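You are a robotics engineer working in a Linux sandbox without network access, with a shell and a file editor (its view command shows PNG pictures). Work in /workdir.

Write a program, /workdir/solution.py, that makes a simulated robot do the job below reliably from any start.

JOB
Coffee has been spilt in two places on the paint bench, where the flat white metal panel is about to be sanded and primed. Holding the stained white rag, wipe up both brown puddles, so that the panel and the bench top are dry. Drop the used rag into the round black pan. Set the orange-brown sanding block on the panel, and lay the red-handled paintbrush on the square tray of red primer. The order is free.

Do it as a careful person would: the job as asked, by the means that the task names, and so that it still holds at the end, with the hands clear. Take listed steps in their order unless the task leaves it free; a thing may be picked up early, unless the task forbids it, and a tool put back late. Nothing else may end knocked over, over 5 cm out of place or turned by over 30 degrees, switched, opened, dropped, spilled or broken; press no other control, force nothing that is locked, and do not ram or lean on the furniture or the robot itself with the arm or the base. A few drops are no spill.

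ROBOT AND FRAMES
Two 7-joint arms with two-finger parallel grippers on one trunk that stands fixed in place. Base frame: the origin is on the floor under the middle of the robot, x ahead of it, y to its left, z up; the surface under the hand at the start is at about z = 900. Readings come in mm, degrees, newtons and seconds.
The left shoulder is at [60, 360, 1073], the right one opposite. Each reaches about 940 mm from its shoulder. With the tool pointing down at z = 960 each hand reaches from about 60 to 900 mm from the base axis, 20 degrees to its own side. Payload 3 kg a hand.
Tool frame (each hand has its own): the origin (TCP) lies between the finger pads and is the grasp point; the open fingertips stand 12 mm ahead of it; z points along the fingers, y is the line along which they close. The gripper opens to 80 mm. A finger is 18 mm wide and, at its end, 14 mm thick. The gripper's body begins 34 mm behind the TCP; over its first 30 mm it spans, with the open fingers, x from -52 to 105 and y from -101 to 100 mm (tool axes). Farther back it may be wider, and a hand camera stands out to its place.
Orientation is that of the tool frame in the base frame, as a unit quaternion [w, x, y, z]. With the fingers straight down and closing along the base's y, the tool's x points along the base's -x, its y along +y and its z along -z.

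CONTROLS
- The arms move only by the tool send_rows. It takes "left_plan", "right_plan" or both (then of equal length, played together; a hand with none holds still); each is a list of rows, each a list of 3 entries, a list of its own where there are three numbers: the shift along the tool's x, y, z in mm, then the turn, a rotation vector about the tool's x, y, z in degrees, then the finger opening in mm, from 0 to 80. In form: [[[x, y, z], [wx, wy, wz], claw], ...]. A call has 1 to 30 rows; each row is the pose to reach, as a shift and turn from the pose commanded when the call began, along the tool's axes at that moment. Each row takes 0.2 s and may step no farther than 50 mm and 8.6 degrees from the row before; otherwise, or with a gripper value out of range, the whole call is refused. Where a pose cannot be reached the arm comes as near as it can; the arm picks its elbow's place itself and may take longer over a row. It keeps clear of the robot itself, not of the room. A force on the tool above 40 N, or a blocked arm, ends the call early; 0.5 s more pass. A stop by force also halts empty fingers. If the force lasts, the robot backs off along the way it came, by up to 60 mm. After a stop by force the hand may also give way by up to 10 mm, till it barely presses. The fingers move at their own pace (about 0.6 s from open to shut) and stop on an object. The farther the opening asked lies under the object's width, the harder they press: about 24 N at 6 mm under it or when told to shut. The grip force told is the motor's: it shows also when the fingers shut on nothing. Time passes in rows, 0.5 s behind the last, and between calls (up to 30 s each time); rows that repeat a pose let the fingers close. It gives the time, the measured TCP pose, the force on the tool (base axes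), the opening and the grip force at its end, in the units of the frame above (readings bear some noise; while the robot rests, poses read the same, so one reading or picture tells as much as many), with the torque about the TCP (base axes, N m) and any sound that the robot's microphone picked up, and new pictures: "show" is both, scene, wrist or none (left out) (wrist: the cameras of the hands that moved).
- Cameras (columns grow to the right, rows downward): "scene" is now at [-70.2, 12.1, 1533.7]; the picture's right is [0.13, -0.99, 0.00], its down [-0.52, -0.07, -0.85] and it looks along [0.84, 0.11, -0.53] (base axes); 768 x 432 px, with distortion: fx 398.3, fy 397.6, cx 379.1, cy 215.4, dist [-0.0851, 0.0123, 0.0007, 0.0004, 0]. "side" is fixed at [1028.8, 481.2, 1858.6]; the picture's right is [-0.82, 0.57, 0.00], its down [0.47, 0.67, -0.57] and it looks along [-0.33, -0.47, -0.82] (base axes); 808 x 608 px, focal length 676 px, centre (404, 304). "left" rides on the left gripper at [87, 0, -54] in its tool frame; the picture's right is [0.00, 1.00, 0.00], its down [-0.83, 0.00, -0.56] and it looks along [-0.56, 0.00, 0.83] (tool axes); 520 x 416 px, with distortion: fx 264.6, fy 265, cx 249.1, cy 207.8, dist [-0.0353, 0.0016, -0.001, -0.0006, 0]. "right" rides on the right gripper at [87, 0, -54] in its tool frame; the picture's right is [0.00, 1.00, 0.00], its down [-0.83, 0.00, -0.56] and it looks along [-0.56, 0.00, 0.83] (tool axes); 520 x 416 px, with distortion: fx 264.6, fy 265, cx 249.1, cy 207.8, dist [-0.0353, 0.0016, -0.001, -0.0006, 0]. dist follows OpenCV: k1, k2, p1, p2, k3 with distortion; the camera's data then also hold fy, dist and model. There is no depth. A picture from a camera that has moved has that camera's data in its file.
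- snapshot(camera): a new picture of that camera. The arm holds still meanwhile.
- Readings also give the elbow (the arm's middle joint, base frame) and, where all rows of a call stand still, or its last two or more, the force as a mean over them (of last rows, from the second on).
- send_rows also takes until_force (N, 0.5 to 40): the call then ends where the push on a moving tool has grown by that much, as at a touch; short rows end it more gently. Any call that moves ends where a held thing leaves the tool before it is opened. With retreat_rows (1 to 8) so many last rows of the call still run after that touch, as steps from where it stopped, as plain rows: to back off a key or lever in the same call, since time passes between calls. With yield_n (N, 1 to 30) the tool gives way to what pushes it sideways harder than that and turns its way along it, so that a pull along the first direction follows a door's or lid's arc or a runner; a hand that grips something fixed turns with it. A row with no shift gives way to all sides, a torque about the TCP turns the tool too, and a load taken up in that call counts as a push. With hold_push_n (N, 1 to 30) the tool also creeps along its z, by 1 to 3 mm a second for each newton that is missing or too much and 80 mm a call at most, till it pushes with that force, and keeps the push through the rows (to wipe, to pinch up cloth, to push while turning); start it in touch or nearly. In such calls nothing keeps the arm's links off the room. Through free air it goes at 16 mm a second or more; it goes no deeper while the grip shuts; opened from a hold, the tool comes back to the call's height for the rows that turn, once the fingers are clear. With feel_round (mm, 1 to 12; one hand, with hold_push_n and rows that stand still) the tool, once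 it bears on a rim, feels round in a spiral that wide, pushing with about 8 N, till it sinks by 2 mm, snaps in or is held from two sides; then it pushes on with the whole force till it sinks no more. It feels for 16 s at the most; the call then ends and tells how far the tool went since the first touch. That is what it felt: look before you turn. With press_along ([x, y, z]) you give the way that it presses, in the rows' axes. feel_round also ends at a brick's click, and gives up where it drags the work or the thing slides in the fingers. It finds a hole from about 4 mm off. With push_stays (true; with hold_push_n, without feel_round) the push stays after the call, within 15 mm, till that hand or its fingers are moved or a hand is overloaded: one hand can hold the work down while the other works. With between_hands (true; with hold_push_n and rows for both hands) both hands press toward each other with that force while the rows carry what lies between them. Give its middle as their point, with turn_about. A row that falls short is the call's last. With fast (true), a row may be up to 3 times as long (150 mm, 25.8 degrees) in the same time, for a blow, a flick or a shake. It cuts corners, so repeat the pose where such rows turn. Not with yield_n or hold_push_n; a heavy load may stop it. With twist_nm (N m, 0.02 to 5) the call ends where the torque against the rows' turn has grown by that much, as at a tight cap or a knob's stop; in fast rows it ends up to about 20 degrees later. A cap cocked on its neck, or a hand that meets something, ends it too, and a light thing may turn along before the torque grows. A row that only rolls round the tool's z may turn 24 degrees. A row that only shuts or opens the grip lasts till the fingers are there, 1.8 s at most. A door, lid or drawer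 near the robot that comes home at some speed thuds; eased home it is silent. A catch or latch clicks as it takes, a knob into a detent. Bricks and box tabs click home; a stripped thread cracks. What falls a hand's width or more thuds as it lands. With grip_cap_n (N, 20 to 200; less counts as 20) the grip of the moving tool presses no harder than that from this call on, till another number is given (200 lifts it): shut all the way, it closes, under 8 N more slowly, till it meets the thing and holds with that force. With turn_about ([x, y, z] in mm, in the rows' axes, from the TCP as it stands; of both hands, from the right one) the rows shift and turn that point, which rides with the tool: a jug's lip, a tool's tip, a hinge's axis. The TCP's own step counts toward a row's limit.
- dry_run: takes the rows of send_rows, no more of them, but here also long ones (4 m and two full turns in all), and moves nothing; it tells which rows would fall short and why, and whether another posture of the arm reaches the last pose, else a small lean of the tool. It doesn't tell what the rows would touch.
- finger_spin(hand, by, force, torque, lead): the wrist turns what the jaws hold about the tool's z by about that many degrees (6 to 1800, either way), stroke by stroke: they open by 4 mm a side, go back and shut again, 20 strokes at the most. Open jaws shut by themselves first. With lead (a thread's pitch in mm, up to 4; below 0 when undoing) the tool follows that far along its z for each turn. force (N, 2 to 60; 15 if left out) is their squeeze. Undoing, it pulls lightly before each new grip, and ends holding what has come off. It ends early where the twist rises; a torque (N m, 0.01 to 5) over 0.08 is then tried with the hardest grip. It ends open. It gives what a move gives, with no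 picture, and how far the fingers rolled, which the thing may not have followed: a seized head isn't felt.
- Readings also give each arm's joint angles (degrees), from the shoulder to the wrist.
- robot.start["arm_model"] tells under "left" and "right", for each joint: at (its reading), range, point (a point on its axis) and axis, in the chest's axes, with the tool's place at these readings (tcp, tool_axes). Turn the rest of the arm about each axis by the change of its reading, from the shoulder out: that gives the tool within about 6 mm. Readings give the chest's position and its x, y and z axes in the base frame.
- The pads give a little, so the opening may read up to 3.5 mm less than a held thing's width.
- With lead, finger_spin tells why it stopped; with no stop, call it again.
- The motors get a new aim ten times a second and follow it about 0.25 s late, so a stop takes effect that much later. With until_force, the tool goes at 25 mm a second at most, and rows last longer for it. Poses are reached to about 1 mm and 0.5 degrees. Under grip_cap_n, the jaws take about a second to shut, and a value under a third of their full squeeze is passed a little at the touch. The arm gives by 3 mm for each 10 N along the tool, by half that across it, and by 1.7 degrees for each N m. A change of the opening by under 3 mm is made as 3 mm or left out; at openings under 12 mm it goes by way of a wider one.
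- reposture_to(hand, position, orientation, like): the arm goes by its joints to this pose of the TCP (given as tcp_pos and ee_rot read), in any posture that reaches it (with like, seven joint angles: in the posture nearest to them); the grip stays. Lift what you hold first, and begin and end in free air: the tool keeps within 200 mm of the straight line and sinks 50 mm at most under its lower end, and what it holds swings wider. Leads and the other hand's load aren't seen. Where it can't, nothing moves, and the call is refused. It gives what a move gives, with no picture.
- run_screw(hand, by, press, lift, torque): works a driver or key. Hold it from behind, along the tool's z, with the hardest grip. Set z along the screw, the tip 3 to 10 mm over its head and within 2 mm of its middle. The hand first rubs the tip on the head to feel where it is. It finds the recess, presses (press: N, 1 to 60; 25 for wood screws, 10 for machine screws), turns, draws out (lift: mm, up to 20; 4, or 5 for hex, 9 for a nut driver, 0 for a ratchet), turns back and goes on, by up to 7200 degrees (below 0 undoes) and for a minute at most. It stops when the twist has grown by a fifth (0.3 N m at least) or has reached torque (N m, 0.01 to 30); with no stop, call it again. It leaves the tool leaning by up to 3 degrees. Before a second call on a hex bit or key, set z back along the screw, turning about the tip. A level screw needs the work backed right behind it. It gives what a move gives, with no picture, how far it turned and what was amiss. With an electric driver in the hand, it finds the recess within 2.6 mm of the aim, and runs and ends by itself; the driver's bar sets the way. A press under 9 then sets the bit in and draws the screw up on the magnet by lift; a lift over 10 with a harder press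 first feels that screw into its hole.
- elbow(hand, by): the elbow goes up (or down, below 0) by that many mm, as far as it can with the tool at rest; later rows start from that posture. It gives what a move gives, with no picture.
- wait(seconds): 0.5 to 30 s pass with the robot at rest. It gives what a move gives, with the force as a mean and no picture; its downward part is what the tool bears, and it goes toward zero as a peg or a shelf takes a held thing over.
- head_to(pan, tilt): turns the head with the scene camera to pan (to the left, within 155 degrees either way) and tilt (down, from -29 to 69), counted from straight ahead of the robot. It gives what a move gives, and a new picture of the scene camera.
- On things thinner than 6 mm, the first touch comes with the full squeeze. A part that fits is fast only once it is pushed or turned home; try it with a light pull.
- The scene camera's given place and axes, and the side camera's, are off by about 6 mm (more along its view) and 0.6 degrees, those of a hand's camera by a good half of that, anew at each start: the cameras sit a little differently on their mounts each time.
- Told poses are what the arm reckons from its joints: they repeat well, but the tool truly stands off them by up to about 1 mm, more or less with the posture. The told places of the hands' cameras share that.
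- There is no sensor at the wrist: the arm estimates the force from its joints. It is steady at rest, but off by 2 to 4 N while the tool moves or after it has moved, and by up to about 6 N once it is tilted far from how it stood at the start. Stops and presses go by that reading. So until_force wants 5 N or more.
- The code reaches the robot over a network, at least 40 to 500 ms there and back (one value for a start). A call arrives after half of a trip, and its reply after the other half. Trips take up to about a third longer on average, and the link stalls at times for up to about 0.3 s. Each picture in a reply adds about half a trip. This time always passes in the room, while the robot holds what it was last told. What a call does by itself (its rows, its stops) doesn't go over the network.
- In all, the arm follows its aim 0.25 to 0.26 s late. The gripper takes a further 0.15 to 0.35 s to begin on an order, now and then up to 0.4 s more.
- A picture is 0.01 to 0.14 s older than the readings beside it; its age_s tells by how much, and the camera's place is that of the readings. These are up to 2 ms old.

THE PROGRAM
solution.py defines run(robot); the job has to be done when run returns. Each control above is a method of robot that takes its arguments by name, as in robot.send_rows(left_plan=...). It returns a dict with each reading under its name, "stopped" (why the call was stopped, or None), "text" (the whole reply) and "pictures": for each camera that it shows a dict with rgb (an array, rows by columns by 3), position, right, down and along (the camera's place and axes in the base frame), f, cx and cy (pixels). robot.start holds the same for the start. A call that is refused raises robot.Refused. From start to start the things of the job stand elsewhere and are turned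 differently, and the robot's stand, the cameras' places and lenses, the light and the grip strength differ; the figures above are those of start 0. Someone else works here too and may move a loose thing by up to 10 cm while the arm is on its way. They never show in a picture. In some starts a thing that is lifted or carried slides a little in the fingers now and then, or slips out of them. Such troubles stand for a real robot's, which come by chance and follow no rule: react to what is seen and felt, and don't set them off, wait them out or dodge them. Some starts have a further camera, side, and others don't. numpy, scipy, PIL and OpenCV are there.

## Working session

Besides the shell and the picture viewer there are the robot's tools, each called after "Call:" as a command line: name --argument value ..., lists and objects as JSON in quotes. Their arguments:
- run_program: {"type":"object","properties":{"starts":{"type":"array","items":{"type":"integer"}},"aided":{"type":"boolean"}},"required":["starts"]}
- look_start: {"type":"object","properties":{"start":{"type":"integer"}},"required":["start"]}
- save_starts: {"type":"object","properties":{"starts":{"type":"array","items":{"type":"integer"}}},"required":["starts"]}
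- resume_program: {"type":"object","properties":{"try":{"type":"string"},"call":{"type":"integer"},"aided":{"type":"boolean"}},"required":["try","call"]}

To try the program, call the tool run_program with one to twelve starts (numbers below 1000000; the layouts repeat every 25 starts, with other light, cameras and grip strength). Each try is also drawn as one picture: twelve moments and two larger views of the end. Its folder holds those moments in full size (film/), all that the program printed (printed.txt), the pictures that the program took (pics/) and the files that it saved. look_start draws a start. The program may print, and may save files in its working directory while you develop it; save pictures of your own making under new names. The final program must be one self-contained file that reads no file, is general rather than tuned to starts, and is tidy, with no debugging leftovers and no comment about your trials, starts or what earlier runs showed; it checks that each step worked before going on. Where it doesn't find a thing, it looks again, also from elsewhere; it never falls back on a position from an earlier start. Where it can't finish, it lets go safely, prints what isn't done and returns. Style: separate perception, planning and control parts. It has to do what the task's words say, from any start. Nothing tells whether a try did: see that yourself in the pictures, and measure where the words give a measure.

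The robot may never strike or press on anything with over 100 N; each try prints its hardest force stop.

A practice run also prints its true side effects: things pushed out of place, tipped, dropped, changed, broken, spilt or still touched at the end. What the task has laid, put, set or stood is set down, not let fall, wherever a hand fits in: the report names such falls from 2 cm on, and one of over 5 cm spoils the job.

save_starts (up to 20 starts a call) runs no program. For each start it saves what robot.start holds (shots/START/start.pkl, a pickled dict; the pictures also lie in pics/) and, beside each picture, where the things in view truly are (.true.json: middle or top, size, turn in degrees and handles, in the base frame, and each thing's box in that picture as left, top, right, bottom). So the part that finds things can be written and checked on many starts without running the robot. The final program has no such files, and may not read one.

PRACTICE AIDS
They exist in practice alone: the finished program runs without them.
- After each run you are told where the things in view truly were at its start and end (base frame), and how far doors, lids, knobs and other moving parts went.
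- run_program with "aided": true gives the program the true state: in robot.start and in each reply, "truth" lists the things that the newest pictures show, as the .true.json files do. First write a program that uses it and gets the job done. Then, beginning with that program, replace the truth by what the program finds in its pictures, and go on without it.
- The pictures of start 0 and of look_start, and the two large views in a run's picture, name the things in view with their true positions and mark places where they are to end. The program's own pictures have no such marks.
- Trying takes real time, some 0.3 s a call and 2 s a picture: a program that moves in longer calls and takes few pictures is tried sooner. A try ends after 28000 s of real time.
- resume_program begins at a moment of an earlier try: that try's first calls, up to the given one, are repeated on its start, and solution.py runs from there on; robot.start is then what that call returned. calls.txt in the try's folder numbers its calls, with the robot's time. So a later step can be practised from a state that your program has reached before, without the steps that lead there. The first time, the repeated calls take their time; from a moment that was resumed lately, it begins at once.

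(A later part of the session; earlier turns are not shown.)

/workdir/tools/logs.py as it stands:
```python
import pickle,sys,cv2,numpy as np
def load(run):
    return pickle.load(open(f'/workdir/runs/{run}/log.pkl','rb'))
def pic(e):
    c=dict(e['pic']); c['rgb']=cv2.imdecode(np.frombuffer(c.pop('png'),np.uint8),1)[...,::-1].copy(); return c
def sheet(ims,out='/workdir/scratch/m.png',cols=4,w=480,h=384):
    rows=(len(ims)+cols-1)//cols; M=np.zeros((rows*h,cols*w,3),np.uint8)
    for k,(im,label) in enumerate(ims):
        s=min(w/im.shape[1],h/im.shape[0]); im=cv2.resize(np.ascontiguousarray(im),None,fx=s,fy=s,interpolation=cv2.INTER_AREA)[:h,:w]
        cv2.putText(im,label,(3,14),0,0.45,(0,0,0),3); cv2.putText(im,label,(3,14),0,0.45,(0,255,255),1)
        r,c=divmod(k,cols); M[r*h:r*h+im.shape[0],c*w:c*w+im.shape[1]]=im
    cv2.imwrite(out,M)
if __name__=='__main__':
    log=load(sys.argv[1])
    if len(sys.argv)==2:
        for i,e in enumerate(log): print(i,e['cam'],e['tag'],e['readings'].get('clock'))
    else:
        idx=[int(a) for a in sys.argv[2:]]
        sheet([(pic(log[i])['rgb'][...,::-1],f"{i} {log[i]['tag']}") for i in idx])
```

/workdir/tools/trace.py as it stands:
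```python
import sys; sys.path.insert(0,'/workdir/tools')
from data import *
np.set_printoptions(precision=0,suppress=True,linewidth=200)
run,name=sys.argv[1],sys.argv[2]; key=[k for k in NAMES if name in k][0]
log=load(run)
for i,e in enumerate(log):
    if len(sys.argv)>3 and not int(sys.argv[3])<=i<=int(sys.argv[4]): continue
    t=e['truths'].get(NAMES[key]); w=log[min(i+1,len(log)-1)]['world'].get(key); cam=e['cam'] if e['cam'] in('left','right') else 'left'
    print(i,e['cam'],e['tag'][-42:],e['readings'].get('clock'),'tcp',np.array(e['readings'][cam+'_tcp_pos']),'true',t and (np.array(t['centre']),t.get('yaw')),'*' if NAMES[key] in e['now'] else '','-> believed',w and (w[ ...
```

```bash
cd /workdir; export OMP_NUM_THREADS=1; python tools/logs.py 015_start55 | sed -n 10,60p | tr '\n' ';'; echo; python tools/trace.py 015_start51 brush 28 46; python tools/trace.py 015_start52 brush 30 48; python tools/trace.py 015_start64 block 28 36
```

```text
9 right wipe_up/hand_with_rag/take_rag/measure_obstacles 22.3;10 right wipe_up/hand_with_rag/take_rag/locate:rag 32.7;11 right wipe_up/hand_with_rag/take_rag/approach:rag 38.6;12 right wipe_up/hand_with_rag/take_rag/approach:rag 43.6;13 right wipe_up/hand_with_rag/take_rag/measure_obstacles 62.8;14 right wipe_up/hand_with_rag/take_rag/locate:rag 66.2;15 right wipe_up/hand_with_rag/take_rag/approach:rag 70.9;16 right wipe_up/hand_with_rag/take_rag/approach:rag 75.9;17 right wipe_up/hand_with_rag/take_rag/measure_obstacles 103.8;18 right wipe_up/hand_with_rag/take_rag/locate:rag 106.9;19 right wipe_up/hand_with_rag/take_rag/approach:rag 111.6;20 right wipe_up/hand_with_rag/take_rag/approach:rag 116.6;21 right wipe_up/wet_spots 141.8;22 right wipe_up/wet_spots 191.4;23 right wipe_up/wet_spots 195.1;24 right wipe_up/wet_spots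 246.0;25 scene wipe_up/survey 247.7;26 scene wipe_up/survey 249.6;27 scene wipe_up/survey 251.2;28 left wipe_up/survey 251.2;29 right wipe_up/survey 251.2;30 right bin_rag/drop_rag/locate:pan 255.1;31 right bin_rag/drop_rag 258.8;32 right bin_rag/rag_is_binned 271.7;33 left put/pick_up/locate:panel 287.8;34 left put/pick_up/locate:sanding block 293.6;35 left put/pick_up/approach:sanding block 296.6;36 left put/pick_up/approach:sanding block 302.0;37 left put/pick_up/locate:tray 309.9;38 left put/pick_up/locate:paintbrush 312.7;39 left put/pick_up/approach:paintbrush 315.6;40 left put/pick_up/approach:paintbrush 320.9;41 left put/pick_up/locate:panel 338.4;42 left put/pick_up/locate:sanding block 342.0;43 left put/pick_up/approach:sanding block 345.6;44 left put/pick_up/approach:sanding block 350.8;45 left put/pick_up/locate:panel 360.2;46 left put/pick_up/locate:sanding block 363.8;47 left put/pick_up/approach:sanding block 367.5;48 left put/pick_up/approach:sanding block 372.7;49 left put/pick_up/locate:panel 381.9;50 left put/pick_up/locate:sanding block 385.6;51 left put/pick_up/approach:sanding block 389.4;52 left put/pick_up/approach:sanding block 394.6;53 left put/pick_up/locate:panel 403.9;54 left put/pick_up/locate:sanding block 407.6;55 left put/pick_up/approach:sanding block 411.4;56 left put/pick_up/approach:sanding block 416.9;57 left put/pick_up/locate:tray 424.9;58 left put/pick_up/locate:paintbrush 427.4;59 left put/pick_up/draw_nearer/approach:paintbrush 430.9;
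28 scene wipe_up/survey 324.3 tcp [ 360.  390. 1303.] true (array([487., 281., 908.]), 83.0) * -> believed (array([489., 280.]), 83)
29 scene wipe_up/survey 326.3 tcp [ 360.  390. 1303.] true (array([487., 281., 908.]), 83.0) * -> believed (array([489., 280.]), 83)
30 scene wipe_up/survey 328.1 tcp [ 360.  390. 1303.] true (array([487., 281., 908.]), 83.0) * -> believed (array([489., 280.]), 83)
31 left wipe_up/survey 328.1 tcp [ 360.  390. 1303.] true (array([487., 281., 908.]), 83.0) * -> believed (array([489., 280.]), 83)
32 right wipe_up/survey 328.1 tcp [ 511.   90. 1208.] true (array([487., 281., 908.]), 83.0) * -> believed (array([489., 280.]), 83)
33 right bin_rag/drop_rag/locate:pan 336.3 tcp [ 543. -100. 1289.] true (array([487., 281., 908.]), 83.0) * -> believed (array([489., 280.]), 83)
34 right bin_rag/drop_rag 340.4 tcp [ 760. -306. 1180.] true (array([487., 281., 908.]), 83.0) * -> believed (array([489., 280.]), 83)
35 right bin_rag/rag_is_binned 353.4 tcp [ 750. -317. 1162.] true (array([487., 281., 908.]), 83.0) * -> believed (array([489., 280.]), 83)
36 left put/pick_up/locate:panel 370.0 tcp [ 508.  -98. 1187.] true (array([487., 281., 908.]), 83.0) * -> believed (array([489., 280.]), 83)
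37 left put/pick_up/measure_obstacles 376.6 tcp [ 697.  366. 1312.] true (array([487., 281., 908.]), 83.0) * -> believed (array([489., 280.]), 83)
38 left put/pick_up/locate:sanding block 381.9 tcp [ 658.  384. 1156.] true (array([487., 281., 908.]), 83.0) * -> believed (array([489., 280.]), 83)
39 left put/pick_up/approach:sanding block 385.1 tcp [ 650.  377. 1017.] true (array([487., 281., 908.]), 83.0) * -> believed (array([489., 280.]), 83)
40 left put/pick_up/approach:sanding block 391.1 tcp [650. 378. 917.] true (array([487., 281., 908.]), 83.0) * -> believed (array([489., 280.]), 83)
41 left put/pick_up/locate:tray 400.0 tcp [ 695.  168. 1085.] true (array([487., 281., 908.]), 83.0) * -> believed (array([489., 280.]), 83)
42 left put/pick_up/locate:paintbrush 406.3 tcp [ 557.  260. 1120.] true (array([487., 281., 908.]), 83.0) * -> believed (array([490., 281.]), 82)
43 left put/pick_up/approach:paintbrush 412.1 tcp [ 492.  301. 1014.] true (array([487., 281., 908.]), 83.0) * -> believed (array([486., 276.]), 83)
44 left put/pick_up/locate:panel 429.8 tcp [ 584.  -49. 1188.] true (array([510., 230., 908.]), 84.0) * -> believed (array([486., 276.]), 83)
45 left put/pick_up/measure_obstacles 440.4 tcp [ 686.  361. 1313.] true (array([510., 230., 908.]), 84.0) * -> believed (array([486., 276.]), 83)
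46 left put/pick_up/locate:sanding block 444.9 tcp [ 659.  387. 1155.] true (array([510., 230., 908.]), 84.0) * -> believed (array([486., 276.]), 83)
30 left put/pick_up/locate:panel 282.9 tcp [ 534.  -15. 1196.] true (array([713., 187., 908.]), 39.0) * -> believed (array([709., 188.]), 37)
31 left put/pick_up/measure_obstacles 289.0 tcp [ 930.  466. 1065.] true (array([713., 187., 908.]), 39.0) * -> believed (array([709., 188.]), 37)
32 left put/pick_up/locate:sanding block 291.4 tcp [ 883.  419. 1069.] true (array([713., 187., 908.]), 39.0) * -> believed (array([709., 188.]), 37)
33 left pick_up/draw_nearer/approach:sanding block 294.7 tcp [ 891.  397. 1020.] true (array([713., 187., 908.]), 39.0) * -> believed (array([709., 188.]), 37)
34 left pick_up/draw_nearer/approach:sanding block 300.2 tcp [944. 420. 956.] true (array([713., 187., 908.]), 39.0) * -> believed (array([709., 188.]), 37)
35 left put/pick_up/locate:sanding block 314.3 tcp [ 818.  351. 1081.] true (array([713., 187., 908.]), 39.0) * -> believed (array([709., 188.]), 37)
36 left put/pick_up/approach:sanding block 319.4 tcp [ 840.  372. 1014.] true (array([713., 187., 908.]), 39.0) * -> believed (array([709., 188.]), 37)
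37 left put/pick_up/approach:sanding block 325.2 tcp [844. 354. 916.] true (array([713., 187., 908.]), 39.0) * -> believed (array([709., 188.]), 37)
38 left put/pick_up/locate:tray 335.1 tcp [ 802.  144. 1084.] true (array([713., 187., 908.]), 39.0) * -> believed (array([709., 188.]), 37)
39 left put/pick_up/locate:paintbrush 338.5 tcp [ 696.  200. 1131.] true (array([713., 187., 908.]), 39.0) * -> believed (array([714., 186.]), 39)
40 left put/pick_up/approach:paintbrush 345.4 tcp [ 700.  174. 1009.] true (array([713., 187., 908.]), 39.0) * -> believed (array([713., 188.]), 39)
41 left put/pick_up/locate:panel 364.9 tcp [ 556.   25. 1194.] true (array([660., 244., 908.]), 50.0) * -> believed (array([713., 188.]), 39)
42 left put/pick_up/locate:sanding block 370.5 tcp [ 817.  355. 1081.] true (array([660., 244., 908.]), 50.0) * -> believed (array([713., 188.]), 39)
43 left put/pick_up/approach:sanding block 375.8 tcp [ 841.  372. 1014.] true (array([660., 244., 908.]), 50.0) * -> believed (array([713., 188.]), 39)
44 left put/pick_up/approach:sanding block 381.5 tcp [844. 354. 917.] true (array([660., 244., 908.]), 50.0) * -> believed (array([713., 188.]), 39)
45 left put/pick_up/locate:panel 391.5 tcp [ 575.   10. 1195.] true (array([660., 244., 908.]), 50.0) * -> believed (array([713., 188.]), 39)
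46 left put/pick_up/locate:sanding block 397.6 tcp [ 814.  362. 1081.] true (array([660., 244., 908.]), 50.0) * -> believed (array([713., 188.]), 39)
47 left put/pick_up/approach:sanding block 402.1 tcp [ 841.  374. 1014.] true (array([660., 244., 908.]), 50.0) * -> believed (array([713., 188.]), 39)
48 left put/pick_up/approach:sanding block 407.8 tcp [844. 355. 917.] true (array([660., 244., 908.]), 50.0) * -> believed (array([713., 188.]), 39)
28 right bin_rag/drop_rag 255.3 tcp [ 536. -269. 1180.] true (array([911., 240., 915.]), -78.0) * -> believed (array([907., 242.]), 103)
29 right bin_rag/rag_is_binned 269.5 tcp [ 529. -281. 1162.] true (array([911., 240., 915.]), -78.0) * -> believed (array([907., 242.]), 103)
30 left put/pick_up/locate:panel 282.6 tcp [ 536.  -13. 1197.] true (array([911., 240., 915.]), -78.0) * -> believed (array([907., 242.]), 103)
31 left put/pick_up/measure_obstacles 287.7 tcp [ 702.  282. 1478.] true (array([911., 240., 915.]), -78.0) * -> believed (array([907., 242.]), 103)
32 left put/pick_up/locate:sanding block 298.9 tcp [ 842.  253. 1068.] true (array([911., 240., 915.]), -78.0) * -> believed (array([909., 239.]), 102)
33 left pick_up/draw_nearer/approach:sanding block 311.3 tcp [ 869.  219. 1036.] true (array([911., 240., 915.]), -78.0) * -> believed (array([910., 239.]), 102)
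34 left pick_up/draw_nearer/approach:sanding block 317.5 tcp [905. 237. 960.] true (array([980., 265., 915.]), -80.0) * -> believed (array([910., 239.]), 102)
35 left put/pick_up/locate:tray 324.7 tcp [ 800.  108. 1079.] true (array([980., 265., 915.]), -80.0) * -> believed (array([910., 239.]), 102)
36 left put/pick_up/locate:paintbrush 327.9 tcp [ 655.  114. 1128.] true (array([980., 265., 915.]), -80.0) * -> believed (array([910., 239.]), 102)
```

```bash
cd /workdir; cat src/e_job.py | sed -n 20,330p
```

```text
    least_margin: float


BLOCK_ERRAND = Errand(BLOCK, PANEL, block_grips(), (54, 67), 45)
BRUSH_ERRAND = Errand(BRUSH, TRAY, brush_grips(), (18, 57), 28)


class Job:
    def __init__(self, robot):
        self.rig = Rig(robot)
        self.hands = [Hand(self.rig, Arm(side, robot.start)) for side in SIDES]
        self.world = World([place[:2] for hand in self.hands for place in (hand.arm.shoulder, hand.arm.rest_pose())])
        for hand in self.hands:
            self.world.clear_way_to(hand.pose[:2])
        self.finder = Finder(self.world, [hand.arm.shoulder[:2] for hand in self.hands])
        self.cameras = {side: HandCamera() for side in SIDES}
        self.taken_from = {}
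        self.rag = RAG
        self.pinches = 0

    # ---- Getting about ----

    def planner(self, hand):
        return Planner(hand.arm, self.world)

    def go(self, hand, goal):
        route = self.planner(hand).route(hand.pose, goal, hand.asked, hand.load)
        hand.move(route, step=35.0 if hand.load is None else 25.0)

    def park(self, hand):
        if hand.load is None and apart(hand.pose[:3], hand.arm.rest_pose()[:3]) > 20:
            self.go(hand, hand.arm.rest_pose())

    def loaded(self):
        return any(hand.load for hand in self.hands)

    def hand_for(self, places):
        """The hand that is loaded, or else the one nearest to the places; the other gets out of its way."""
        chosen = min(self.hands, key=lambda hand: (hand.load is None, max(hand.arm.span(xy) for xy in places)))
        for hand in self.hands:
            if hand is not chosen:
                self.park(hand)
        return chosen

    # ---- Looking ----

    def view(self, picture):
        own = [OwnHand(*self.rig.tool(hand.side), hand.width, hand.arm.shoulder, hand.elbow,
                       hand.load and hand.load.thing(hand.pose)) for hand in self.hands]
        return View(picture, own)

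    def hand_view(self, hand):
        picture, camera = self.rig.picture(hand.side), self.cameras[hand.side]
        if hand.width > OPEN - 2:
            camera.learn(picture)
        return self.view(camera.corrected(picture))

    def look(self, hand, target, radius, earlier=()):
        """A picture of the disc round `target`, from another place than the earlier views."""
        avoid = [view.position for view in earlier]
        self.go(hand, self.planner(hand).viewpoint(hand.pose, target, radius, hand.asked, hand.load, avoid))
        return self.hand_view(hand)

    def survey(self):
        """Views of the whole bench, with the empty hands out of the way."""
        for hand in self.hands:
            self.park(hand)
        views = [self.view(self.rig.turn_head(pan, 38)) for pan in (38, -22, 8)]
        return views + [self.hand_view(hand) for hand in self.hands]

    def sight(self, views, shape, near=None):
        thing = self.finder.find(views, shape, near)
        if thing:
            self.world.note(thing)
        return thing

    def search(self, shapes, puddles=0):
        """Survey the bench, then look at it from nearer by as long as something is missing."""
        views, closer = self.survey(), []
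        missing = [shape for shape in shapes if not self.sight(views, shape)]
        places = [thing.xy for thing in self.world.things.values() if thing.shape not in FIXTURES]
        while True:
            if puddles and PANEL in self.world:
                self.world.note_puddles(self.finder.puddles(views + closer))
            if not places or not missing and len(self.world.puddles) >= puddles:
                return missing
            place = places.pop() if closer else np.mean(places, axis=0)
            try:
                closer.append(self.look(self.hand_for([place]), at_height(place, BENCH_Z), 190, closer))
            except Trouble as trouble:
                print(trouble)
                self.recover()
                places = places[:-1]
                continue
            missing = [shape for shape in missing if not self.sight(closer[-1:], shape)]

    def known(self, shape):
        if shape not in self.world and self.search([shape]):
            raise Trouble(f"the {shape.name} is nowhere to be seen")
        return self.world[shape]

    def locate(self, hand, shape):
        """Measure a thing from near by, looking from elsewhere if it isn't seen or has moved."""
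        views = []
        for _ in range(TRIES + 1):
            last = self.known(shape)
            radius = (RAG if shape is HEAP else shape).radius + 15
            views.append(self.look(hand, at_height(last.xy, last.top), radius, views))
            thing = self.sight(views[-1:], shape, last)
            if thing and apart(thing.xy, last.xy) < 45:
                return thing
            if not thing and len(views) >= 2:
                self.world.forget(shape)
        raise Trouble(f"the {shape.name} cannot be made out")

    def still_there(self, views, thing, tolerance):
        seen = self.finder.find(views, thing.shape, thing)
        return seen is None or apart(seen.xy, thing.xy) < tolerance

    def measure_obstacles(self, hand, thing):
        """Take a close look at each tall thing that stands near enough to get in the hand's way."""
        for last in [self.world[shape] for shape in (PAN, *FIXTURES) if shape in self.world]:
            if last.margin(thing.xy) > -170:
                middle = at_height(last.xy, (last.base + last.top) / 2)
                seen = self.finder.find([self.look(hand, middle, last.shape.radius + 40)], last.shape, last)
                if seen and (seen.shape is PAN or apart(seen.xy, last.xy) < 90):
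                    self.world.note(seen)

    def approach(self, hand, shape, plan, gap):
        """Bring the fingers within `gap` of the pose that `plan` gives for the thing, while it lies still."""
        thing = self.world[shape]
        pose, outcome = plan(thing)
        for _ in range(TRIES):
            self.go(hand, backed_off(pose, APPROACH))
            view = self.hand_view(hand)
            thing = self.sight([view], shape, thing) or self.locate(hand, shape)
            pose, outcome = plan(thing)
            if travel(backed_off(pose, APPROACH), hand.pose) < 0.022:
                break
        else:
            raise Trouble(f"the {shape.name} does not stay in place")
        hand.move(backed_off(pose, 75))
        if hand.feel(backed_off(pose, gap), 8) > 4:
            raise Trouble(f"the fingers met something on their way down to the {shape.name}")
        if not self.finder.unchanged(view, self.hand_view(hand), thing):
            raise Trouble(f"the {shape.name} has been moved")
        return pose, outcome

    # ---- The rag ----

    def take_rag(self, hand):
        def plan(rag):
            return self.planner(hand).pinch(hand.pose, rag, PINCH_OPENING)

        self.measure_obstacles(hand, self.world[self.rag])
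        self.locate(hand, self.rag)
        hand.asked = PINCH_OPENING
        pose, load = self.approach(hand, self.rag, plan, gap=14)
        press = hand.pressing(min(12 + 2 * self.pinches, 16) + hand.land(pose))
        self.rag, self.pinches = HEAP, self.pinches + 1
        hand.stay(3, **press)
        hand.grip(0, rows=8, **press)
        hand.follow(backed_off(hand.pose, 4), step=2.0, settle=4)
        self.lifted(hand, load)
        hand.move(backed_off(hand.pose, 30), step=10.0)
        hand.move(self.planner(hand).hoist(hand.pose, load), step=20.0)

    def lifted(self, hand, load):
        self.taken_from[hand.side] = self.world[load.shape]
        self.world.forget(load.shape)
        hand.take(load)

    def hand_with_rag(self, places):
        if not self.loaded():
            self.take_rag(self.hand_for(places + [self.known(self.rag).xy]))
        return self.hand_for(places)

    def wipe(self, hand, puddle):
        """Lay the rag on a puddle and rub it round, pressing so lightly that the panel stays put."""
        panel = self.world[PANEL] if puddle.centre[2] > BENCH_Z else None
        loops = wiping_loops(puddle.centre[:2], np.clip(puddle.radius, 30, 55), panel)
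        points = at_height(np.vstack([puddle.centre[:2], loops[2][::2]]), puddle.centre[2] + 6)
        points = np.vstack([points, points[0] + [0, 0, hand.load.height]])
        low = self.planner(hand).reach(hand.pose, points, 0, hand.load, (PANEL,), tip=True)[0]
        self.go(hand, raised(low, hand.load.height))
        idle = hand.lift_force
        hand.move(raised(low, 45), step=10.0)
        hand.feel(raised(low, 5), 7)
        hand.stay(5)
        gap = max(5.0, hand.pose[2] - low[2])
        for loop in loops:
            poses = np.tile(raised(low, gap), (len(loop) + 1, 1))
            poses[:, :2] = np.vstack([loop, loop[:1]])
            hand.move(poses, step=12.0)
            push = hand.lift_force - idle
            gap = gap + 1.5 if push > 4 else gap if push > 2.5 else max(-0.5, gap - max(2.5, gap / 2))
        hand.move(raised(low, hand.load.height + 10), step=18.0)

    def wet_spots(self, hand, puddle):
        """What is left of a puddle, as seen from near by."""
        views = []
        for _ in range(TRIES):
            views.append(self.look(hand, puddle.centre, 80, views))
            if puddle.centre[2] > BENCH_Z and not self.still_there(views[-1:], self.world[PANEL], 35):
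                shift = -self.world[PANEL].xy + self.locate(hand, PANEL).xy
                puddle = replace(puddle, centre=puddle.centre + at_height(shift, 0.0))
                views.append(self.look(hand, puddle.centre, 80, views))
            spots = self.finder.remains(views[-1], puddle)
            if spots is not None:
                return spots
        raise Trouble("a puddle's place cannot be seen")

    def wipe_up(self):
        self.known(PANEL)
        hand = self.hand_with_rag([puddle.centre[:2] for puddle in self.world.puddles] + [self.known(PAN).xy])
        while self.world.puddles:
            puddle, *others = self.world.puddles
            spots = self.wet_spots(hand, puddle) or [puddle]
            puddle = replace(spots[0], radius=puddle.radius)
            self.world.note_puddles([puddle] + others)
            for _ in range(TRIES):
                self.wipe(hand, spots[0])
                spots = self.wet_spots(hand, puddle)
                if not spots:
                    break
            else:
                self.world.note_puddles(others + [puddle])
                raise Trouble("a stain does not come off")
            self.world.note_puddles(others)
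        self.world.note_puddles(self.finder.puddles(self.survey()))
        if self.world.puddles:
            raise Trouble("a puddle is left")

    def drop_rag(self, hand):
        for _ in range(TRIES):
            pan = self.locate(hand, PAN)
            heights = pan.top + np.array([5, hand.load.height + 50])
            low, high = self.planner(hand).reach(hand.pose, at_height([pan.xy] * 2, heights), 70, hand.load, (PAN,))
            self.go(hand, high)
            if self.still_there([self.hand_view(hand)], pan, 18):
                break
        hand.move(low, step=12.0)
        hand.grip(70, rows=6)
        hand.load = None
        self.world.note(Thing(HEAP, pan.xy))
        hand.move(high, step=20.0)
        hand.asked = OPEN

    def rag_is_binned(self):
        pan = self.known(PAN)
        hand, views = self.hand_for([pan.xy]), []
        for _ in range(2):
            views.append(self.look(hand, at_height(pan.xy, pan.base + 20), PAN.radius + 50, views))
            pan = self.sight(views[-1:], PAN, pan) or pan
            if self.finder.holds_rag(views[-1], pan):
                return True
        return False

    def bin_rag(self):
        if self.loaded() or not self.rag_is_binned():
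            self.drop_rag(self.hand_with_rag([self.known(PAN).xy]))
            if not self.rag_is_binned():
                raise Trouble("the rag is not in the pan")

    # ---- The block and the brush ----

    def draw_nearer(self, hand, errand):
        """Slide a thing that is out of reach, or hemmed in, with the fingertips on its top."""
        def plan(thing):
            return self.planner(hand).slide(hand.pose, thing, self.world[errand.onto], errand.grips, OPEN)

        plan(self.world[errand.shape])
        hand.asked = 0.0
        pose, shift = self.approach(hand, errand.shape, plan, gap=14)
        press = hand.pressing(6 + hand.land(pose))
        if abs(hand.pose[2] - pose[2]) > 5:
            raise Trouble(f"the fingertips missed the {errand.shape.name}")
        hand.stay(3, **press)
        hand.follow(shifted(hand.pose, [*shift, 0]), step=8.0, **press)
        thing = self.world[errand.shape]
        self.world.note(replace(thing, xy=thing.xy + hand.pose[:2] - pose[:2]))
        hand.move(raised(hand.pose, 25), step=12.0)
        hand.asked = OPEN

    def pick_up(self, hand, errand):
        def plan(thing):
            return self.planner(hand).grasp(hand.pose, thing, self.world[errand.onto], errand.grips, OPEN)[:2]

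        hand.asked = OPEN
        self.locate(hand, errand.onto)
        self.measure_obstacles(hand, self.world[errand.shape])
        for _ in range(TRIES - 1):
            thing = self.locate(hand, errand.shape)
            if self.planner(hand).within_easy_reach(hand.pose, thing, self.world[errand.onto], errand.grips, OPEN):
                break
            self.draw_nearer(hand, errand)
        else:
            self.locate(hand, errand.shape)
        _, load = self.approach(hand, errand.shape, plan, gap=0)
        hand.grip(0, rows=5)
        if not errand.widths[0] <= hand.width <= errand.widths[1]:
            raise Trouble(f"the grip on the {errand.shape.name} is amiss")
        self.lifted(hand, load)
        hand.move(backed_off(hand.pose, HOVER / math.cos(math.radians(load.tilt))), step=10.0)

    def set_down(self, hand, goal):
        """Lower the load till it rests, open, and draw the hand back."""
        if hand.feel(raised(goal, -6), 6) < 1 and hand.feel(raised(goal, -22), 6) < 1 and not hand.load.hangs:
            raise Trouble(f"the {hand.load.shape.name} finds nothing to rest on")
        load, pose = hand.load, hand.pose
        hand.grip(OPEN, rows=4)
```

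```bash
cd /workdir; ls; wc -l src/*.py; cat tools/build.sh; cat src/a_geometry.py src/b_view.py
```

```text
pics
runs
scratch
shots
solution.py
src
start0
tools
   254 src/a_geometry.py
   420 src/b_find.py
    59 src/b_stub.py
   137 src/b_view.py
   454 src/c_planning.py
   133 src/d_control.py
    71 src/dev.py
   438 src/e_job.py
   229 src/e_job_stub.py
    28 src/exp1.py
    23 src/exp2.py
    27 src/exp3.py
    24 src/exp4.py
    15 src/exp5.py
    47 src/exp6.py
    19 src/exp7.py
    52 src/explib.py
  2430 total
#!/bin/bash
# usage: build.sh stub|dev|final
cd /workdir
case $1 in
 stub) cat src/a_geometry.py src/b_stub.py src/c_planning.py src/d_control.py src/e_job.py src/dev.py > solution.py;;
 dev) cat src/a_geometry.py src/b_view.py src/b_find.py src/c_planning.py src/d_control.py src/e_job.py src/dev.py > solution.py;;
 exp) cat src/a_geometry.py src/b_view.py src/b_find.py src/c_planning.py src/d_control.py src/e_job.py src/dev.py $2 > solution.py;;
 final) cat src/a_geometry.py src/b_view.py src/b_find.py src/c_planning.py src/d_control.py src/e_job.py > solution.py;;
esac
"""Wipe up two coffee puddles, bin the rag, and put the paintbrush and the sanding block in place.

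Parts: geometry (shared), perception (pictures to things), planning (things to hand poses),
control (hand poses to robot calls) and the job (steps, checks and retries).
Lengths are in mm, angles in degrees and forces in newtons, all in the base frame.
"""
import copy
import itertools
import math
from dataclasses import dataclass, replace

import cv2
import numpy as np
from scipy import ndimage
from scipy.spatial import ConvexHull
from scipy.spatial.transform import Rotation

SIDES = ("left", "right")
BENCH_Z = 900.0


class Trouble(Exception):
    """A step did not go as planned."""


# ======================================================================================
# Geometry
# ======================================================================================

@dataclass(frozen=True)
class Shape:
    """An upright box or cylinder; `extras` are further boxes (length, width, z from, z to)."""
    name: str
    length: float
    width: float
    height: float
    round: bool = False
    extras: tuple = ()

    @property
    def radius(self):
        return (self.length if self.round else math.hypot(self.length, self.width)) / 2

    def outline(self, grow=0.0):
        if self.round:
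            return ring(self.length / 2 + grow, 24)
        half = np.array([self.length, self.width]) / 2 + grow
        return half * [[1, 1], [-1, 1], [-1, -1], [1, -1]]


RAG = Shape("rag", 176, 176, 4)
HEAP = Shape("rag", 110, 110, 25, round=True)
PAN = Shape("pan", 180, 180, 60, round=True)
PANEL = Shape("panel", 240, 160, 12)
TRAY = Shape("tray", 140, 120, 16)
BLOCK = Shape("sanding block", 110, 62, 30)
BRUSH = Shape("paintbrush", 220, 51, 17)
CAN = Shape("paint can", 90, 90, 100, round=True, extras=((100, 100, 0, 108),))
MIXER = Shape("paint mixer", 232, 232, 260, extras=((288, 160, 25, 88), (160, 288, 25, 88), (248, 248, 0, 310)))
FIXTURES = (MIXER, CAN)


@dataclass(frozen=True)
class Thing:
    """A shape at a place: the middle of its underside and the heading of its long axis."""
    shape: Shape
    xy: np.ndarray
    yaw: float = 0.0
    base: float = BENCH_Z

    @property
    def top(self):
        return self.base + self.shape.height

    def to_world(self, local):
        return self.xy + turned(local, self.yaw)

    def to_local(self, xy):
        return turned(np.asarray(xy) - self.xy, -self.yaw)

    def outline(self, grow=0.0):
        return self.to_world(self.shape.outline(grow))

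    def corners(self, grow=0.0):
        outline = self.outline(grow)
        return np.vstack([at_height(outline, self.base - grow), at_height(outline, self.top + grow)])

    def distance(self, points):
        """Signed distance from points (..., 3) to the thing."""
        return solid_distance(self.shape, self.to_local(points[..., :2]), points[..., 2] - self.base)

    def margin(self, xy):
        """How far points (..., 2) lie inside the footprint."""
        return -flat_distance(self.to_local(xy), self.shape.length, self.shape.width, self.shape.round)


@dataclass(frozen=True)
class Puddle:
    centre: np.ndarray
    radius: float


def flat_distance(xy, length, width, is_round):
    if is_round:
        return np.linalg.norm(xy, axis=-1) - length / 2
    dx, dy = np.abs(xy[..., 0]) - length / 2, np.abs(xy[..., 1]) - width / 2
    return np.hypot(np.maximum(dx, 0), np.maximum(dy, 0)) + np.minimum(np.maximum(dx, dy), 0)


def solid_distance(shape, xy, z):
    nearest = np.inf
    for length, width, low, high in ((shape.length, shape.width, 0, shape.height),) + shape.extras:
        flat, upright = flat_distance(xy, length, width, shape.round), np.maximum(z - high, low - z)
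        outside = np.hypot(np.maximum(flat, 0), np.maximum(upright, 0))
        nearest = np.minimum(nearest, outside + np.minimum(np.maximum(flat, upright), 0))
    return nearest


def heading(degrees):
    angle = np.radians(degrees)
    return np.stack([np.cos(angle), np.sin(angle)], -1)


def bearing(xy):
    return np.degrees(np.arctan2(xy[..., 1], xy[..., 0]))


def turned(xy, degrees):
    xy, angle = np.asarray(xy, float), np.radians(degrees)
    cos, sin = np.cos(angle), np.sin(angle)
    return np.stack([cos * xy[..., 0] - sin * xy[..., 1], sin * xy[..., 0] + cos * xy[..., 1]], -1)


def wrapped(degrees, period=360.0):
    return (degrees + period / 2) % period - period / 2


def ring(radius, count):
    return radius * heading(np.arange(count) * 360.0 / count)


def unit(vectors):
    return vectors / np.maximum(np.linalg.norm(vectors, axis=-1, keepdims=True), 1e-9)


def apart(a, b):
    return float(np.linalg.norm(np.asarray(a) - b))


def at_height(xy, z):
    xy = np.asarray(xy, float)
    return np.concatenate([xy, np.broadcast_to(z, xy.shape[:-1])[..., None]], -1)


def combinations(*choices):
    """Every combination of the choices, as one array per choice."""
    return [grid.ravel().astype(float) for grid in np.meshgrid(*choices, indexing="ij")]


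# A hand pose is [x, y, z, yaw, lean x, lean y]: the tool points down, is turned by yaw (not
# wrapped, so that it follows the last joint), and then leans its fingers toward (lean x, lean y).
TOOL_DOWN = np.diag([-1.0, 1.0, -1.0])


def make_poses(position, yaw, lean):
    return np.column_stack([position, yaw, lean])


def tool_axes(poses):
    """Rotation matrices (..., 3, 3) of hand poses (..., 6)."""
    flat = np.asarray(poses, float).reshape(-1, 6)
    zero = np.zeros(len(flat))
    lean = Rotation.from_rotvec(np.column_stack([flat[:, 5], -flat[:, 4], zero]), degrees=True)
    turn = Rotation.from_rotvec(np.column_stack([zero, zero, flat[:, 3]]), degrees=True)
    return ((lean * turn).as_matrix() @ TOOL_DOWN).reshape(np.shape(poses)[:-1] + (3, 3))


def pose_from_axes(position, axes):
    fingers = axes[:, 2]
    lean = unit(fingers[:2]) * math.degrees(math.acos(np.clip(-fingers[2], -1, 1)))
    level = TOOL_DOWN @ tool_axes([0, 0, 0, 0, *lean]).T @ axes @ TOOL_DOWN
    return np.array([*position, bearing(level[:2, 0]), *lean])


def shifted(poses, offset):
    moved = np.array(poses, float)
    moved[..., :3] += offset
    return moved


def raised(poses, height):
    return shifted(poses, [0, 0, height])


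def backed_off(poses, distance):
    return shifted(poses, -distance * tool_axes(poses)[..., 2])


# The hand as boxes in its tool frame: (x range, y range, z range).
HAND_BOXES = (((-21, 21), (-101, 101), (-108, -34)),
              ((74, 110), (-16, 16), (-82, -47)),
              ((21, 80), (-6, 6), (-100, -68)),
              ((-52, -30), (-18, 18), (-84, -44)))
CAMERA_AT = np.array([87.0, 0.0, -54.0])
CAMERA_AXES = np.array([[0, 1, 0], [-0.826, 0, -0.563], [-0.563, 0, 0.826]])


def finger_boxes(opening):
    inner = opening / 2
    return [((-9, 9), (sign * (inner + near), sign * (inner + far)), depth)
            for sign in (-1, 1) for near, far, depth in ((0, 14, (-8, 12)), (7, 27, (-34, -8)))]


def box_points(box, spacing=math.inf):
    """Points along the edges of a box."""
    axes = [np.linspace(low, high, max(1, math.ceil(abs(high - low) / spacing)) + 1) for low, high in box]
    points = np.array(list(itertools.product(*axes)))
    on_face = sum(np.isin(points[:, i], box[i]).astype(int) for i in range(3))
    return points[on_face >= 2]


def tip_drop(poses, opening):
    """How far the lowest corner of the fingers lies under the tool's origin."""
    corners = np.vstack([box_points(box) for box in finger_boxes(opening)])
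    return -(tool_axes(poses)[..., 2, :] @ corners.T).min(-1)


@dataclass(frozen=True)
class Load:
    """What a hand holds: its shape, and where the tool sits on it."""
    shape: Shape
    height: float
    along: float = 0.0
    tilt: float = 0.0
    flip: float = 0.0
    hangs: bool = False

    def place(self, poses):
        """Middle, heading and underside of the load for hand poses (..., 6)."""
        yaw = poses[..., 3] - self.flip
        return poses[..., :2] - self.along * heading(yaw), yaw, poses[..., 2] - self.height

    def thing(self, pose):
        xy, yaw, base = self.place(pose)
        return Thing(self.shape, xy, float(yaw), float(base))


def holding_poses(xy, yaw, base, height, along, tilt, flip):
    """Hand poses that hold a level thing `along` its long axis, tilted about the closing line."""
    yaw, base, height, along, tilt, flip = np.broadcast_arrays(
        np.atleast_1d(yaw), base, height, along, tilt, flip)
    axis = heading(yaw)
    return make_poses(at_height(xy + along[:, None] * axis, base + height), yaw + flip, tilt[:, None] * axis)



# ======================================================================================
# Perception
# ======================================================================================

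@dataclass(frozen=True)
class OwnHand:
    """Where a hand, its arm and its load are, so that pictures can be read round them."""
    position: np.ndarray
    axes: np.ndarray
    opening: float
    shoulder: np.ndarray
    elbow: np.ndarray
    load: Thing = None

    def solids(self):
        """Convex solids, each as its corners."""
        boxes = [box_points(box) for box in list(HAND_BOXES) + finger_boxes(self.opening)]
        solids = [self.position + (box + 3 * np.sign(box - box.mean(0))) @ self.axes.T for box in boxes]
        ball = np.vstack([at_height(ring(math.sqrt(1 - z * z), 8), z) for z in (-0.8, 0, 0.8)])
        hub, flange = (self.position - depth * self.axes[:, 2] for depth in (215, 140))
        for a, b, radius in ((self.shoulder, self.elbow, 85), (self.elbow, hub, 85), (hub, flange, 60)):
            solids += [centre + radius * ball for centre in np.linspace(a, b, 8)]
        return solids + ([self._load_solid()] if self.load else [])

    def _load_solid(self):
        load = self.load
        if not load.shape.round:
            return load.corners(4)
        return np.vstack([at_height(load.xy + ring(radius, 10), z)
                          for radius, z in ((28, load.top), (48, load.top - 40), (42, load.base))])


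def ramp(value, low, high):
    return np.clip((value - low) / (high - low), 0, 1)


def band(value, low, high, soft):
    return np.minimum(ramp(value, low - soft, low), ramp(value, high + soft, high))


def grey_point(chroma):
    """The commonest tint near to neutral: the colour of grey things in this light."""
    centre = np.array([0.05, 0.07])
    for width in (0.15, 0.1, 0.07, 0.07):
        weight = np.exp(-((chroma - centre) ** 2).sum(1) / (2 * width ** 2))
        centre = weight @ chroma / (weight.sum() + 1e-9)
    return centre


class View:
    """One picture, as layers of colour evidence that can be sampled at points in the room."""
    SHADOW_TINT = np.array([6, 0, 2.5], np.float32)

    def __init__(self, picture, own_hands):
        self.position = np.array(picture["position"], float)
        self.axes = np.array([picture["right"], picture["down"], picture["along"]], float)
        self.focal = np.array([picture["f"], picture.get("fy", picture["f"])])
        self.centre = np.array([picture["cx"], picture["cy"]])
        self.distortion = picture.get("dist", np.zeros(5))
        self.layers = self._layers(picture["rgb"])
        hidden = self.covered(solid for hand in own_hands for solid in hand.solids())
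        for layer in self.layers.values():
            layer[hidden] = np.nan

    def _layers(self, rgb):
        smooth = cv2.GaussianBlur(rgb.astype(np.float32), (0, 0), 0.7)
        logs = np.log(smooth - self.SHADOW_TINT + 10)
        chroma = logs[..., :2] - logs[..., 1:]
        chroma -= grey_point(chroma[::4, ::4].reshape(-1, 2)).astype(np.float32)
        hue, strength = bearing(chroma), np.linalg.norm(chroma, axis=-1)
        return {"light": logs.mean(-1) - math.log(128),
                "red": strength * band(hue, -12, 19, 8),
                "orange": strength * band(hue, 28, 48, 7),
                "yellow": strength * band(hue, 54, 66, 8),
                "brown": strength * band(hue, 28, 66, 8)}

    def without(self, solids, layer):
        """The same view, with one layer blanked where the solids show."""
        rest = copy.copy(self)
        rest.layers = {**self.layers, layer: np.where(self.covered(solids), np.float32(np.nan), self.layers[layer])}
        return rest

    def pixels(self, points):
        """Where points (..., 3) show in the picture; far outside it if they are not before the lens."""
        seen = (points - self.position) @ self.axes.T
        depth = np.maximum(seen[..., 2], 1.0)
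        x, y = seen[..., 0] / depth, seen[..., 1] / depth
        k1, k2, p1, p2, k3 = self.distortion
        r2 = np.minimum(x * x + y * y, 3.0)
        gain = 1 + r2 * (k1 + r2 * (k2 + r2 * k3))
        bent = np.stack([x * gain + 2 * p1 * x * y + p2 * (r2 + 2 * x * x),
                         y * gain + 2 * p2 * x * y + p1 * (r2 + 2 * y * y)], -1)
        return np.clip(bent * self.focal + self.centre, -9000, 9000)

    def covered(self, solids):
        """The pixels in which convex solids show."""
        mask = np.zeros(self.layers["light"].shape, np.uint8)
        for corners in solids:
            ahead = corners[(corners - self.position) @ self.axes[2] > 25]
            if len(ahead) >= 3:
                cv2.fillConvexPoly(mask, cv2.convexHull(np.rint(self.pixels(ahead)).astype(np.int32)), 1)
        return mask.astype(bool)

    def sample(self, layer, points):
        """A layer's values at points (rows, columns, 3); NaN where they are out of sight."""
        image = self.layers[layer] if isinstance(layer, str) else layer.astype(np.float32)
        return cv2.remap(image, self.pixels(points).astype(np.float32), None, cv2.INTER_LINEAR,
                         borderMode=cv2.BORDER_CONSTANT, borderValue=math.nan)

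    def grain(self, xy):
        """About how many millimetres of the bench near xy a pixel spans."""
        ray = at_height(xy, BENCH_Z) - self.position
        return float(ray @ ray / max(abs(ray[2]), 50) / self.focal[0])


class HandCamera:
    """Corrects where a hand's camera sits sideways, by the open fingers that mirror each other in its pictures."""
    FINGER_ROWS, FINGER_DEPTH = slice(270, 400), 100.0

    def __init__(self):
        self.edges = []
        self.error = 0.0

    def learn(self, picture):
        grey = cv2.GaussianBlur(np.log(picture["rgb"].mean(-1) + 8), (0, 0), 1.2)[self.FINGER_ROWS]
        self.edges.append([cv2.Sobel(grey, -1, 1, 0), cv2.Sobel(grey, -1, 0, 1)])
        across, down = np.clip(np.median(self.edges, axis=0), -0.6, 0.6)
        left = np.arange(60, 230)
        sums = round(2 * picture["cx"]) + np.arange(-44, 45)
        symmetry = [(down[:, left] * down[:, total - left] - across[:, left] * across[:, total - left]).sum()
                    for total in sums]
        self.error = (sums[np.argmax(symmetry)] / 2 - picture["cx"]) * self.FINGER_DEPTH / picture["f"]

    def corrected(self, picture):
        return dict(picture, position=np.array(picture["position"]) - self.error * np.array(picture["right"]))
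```

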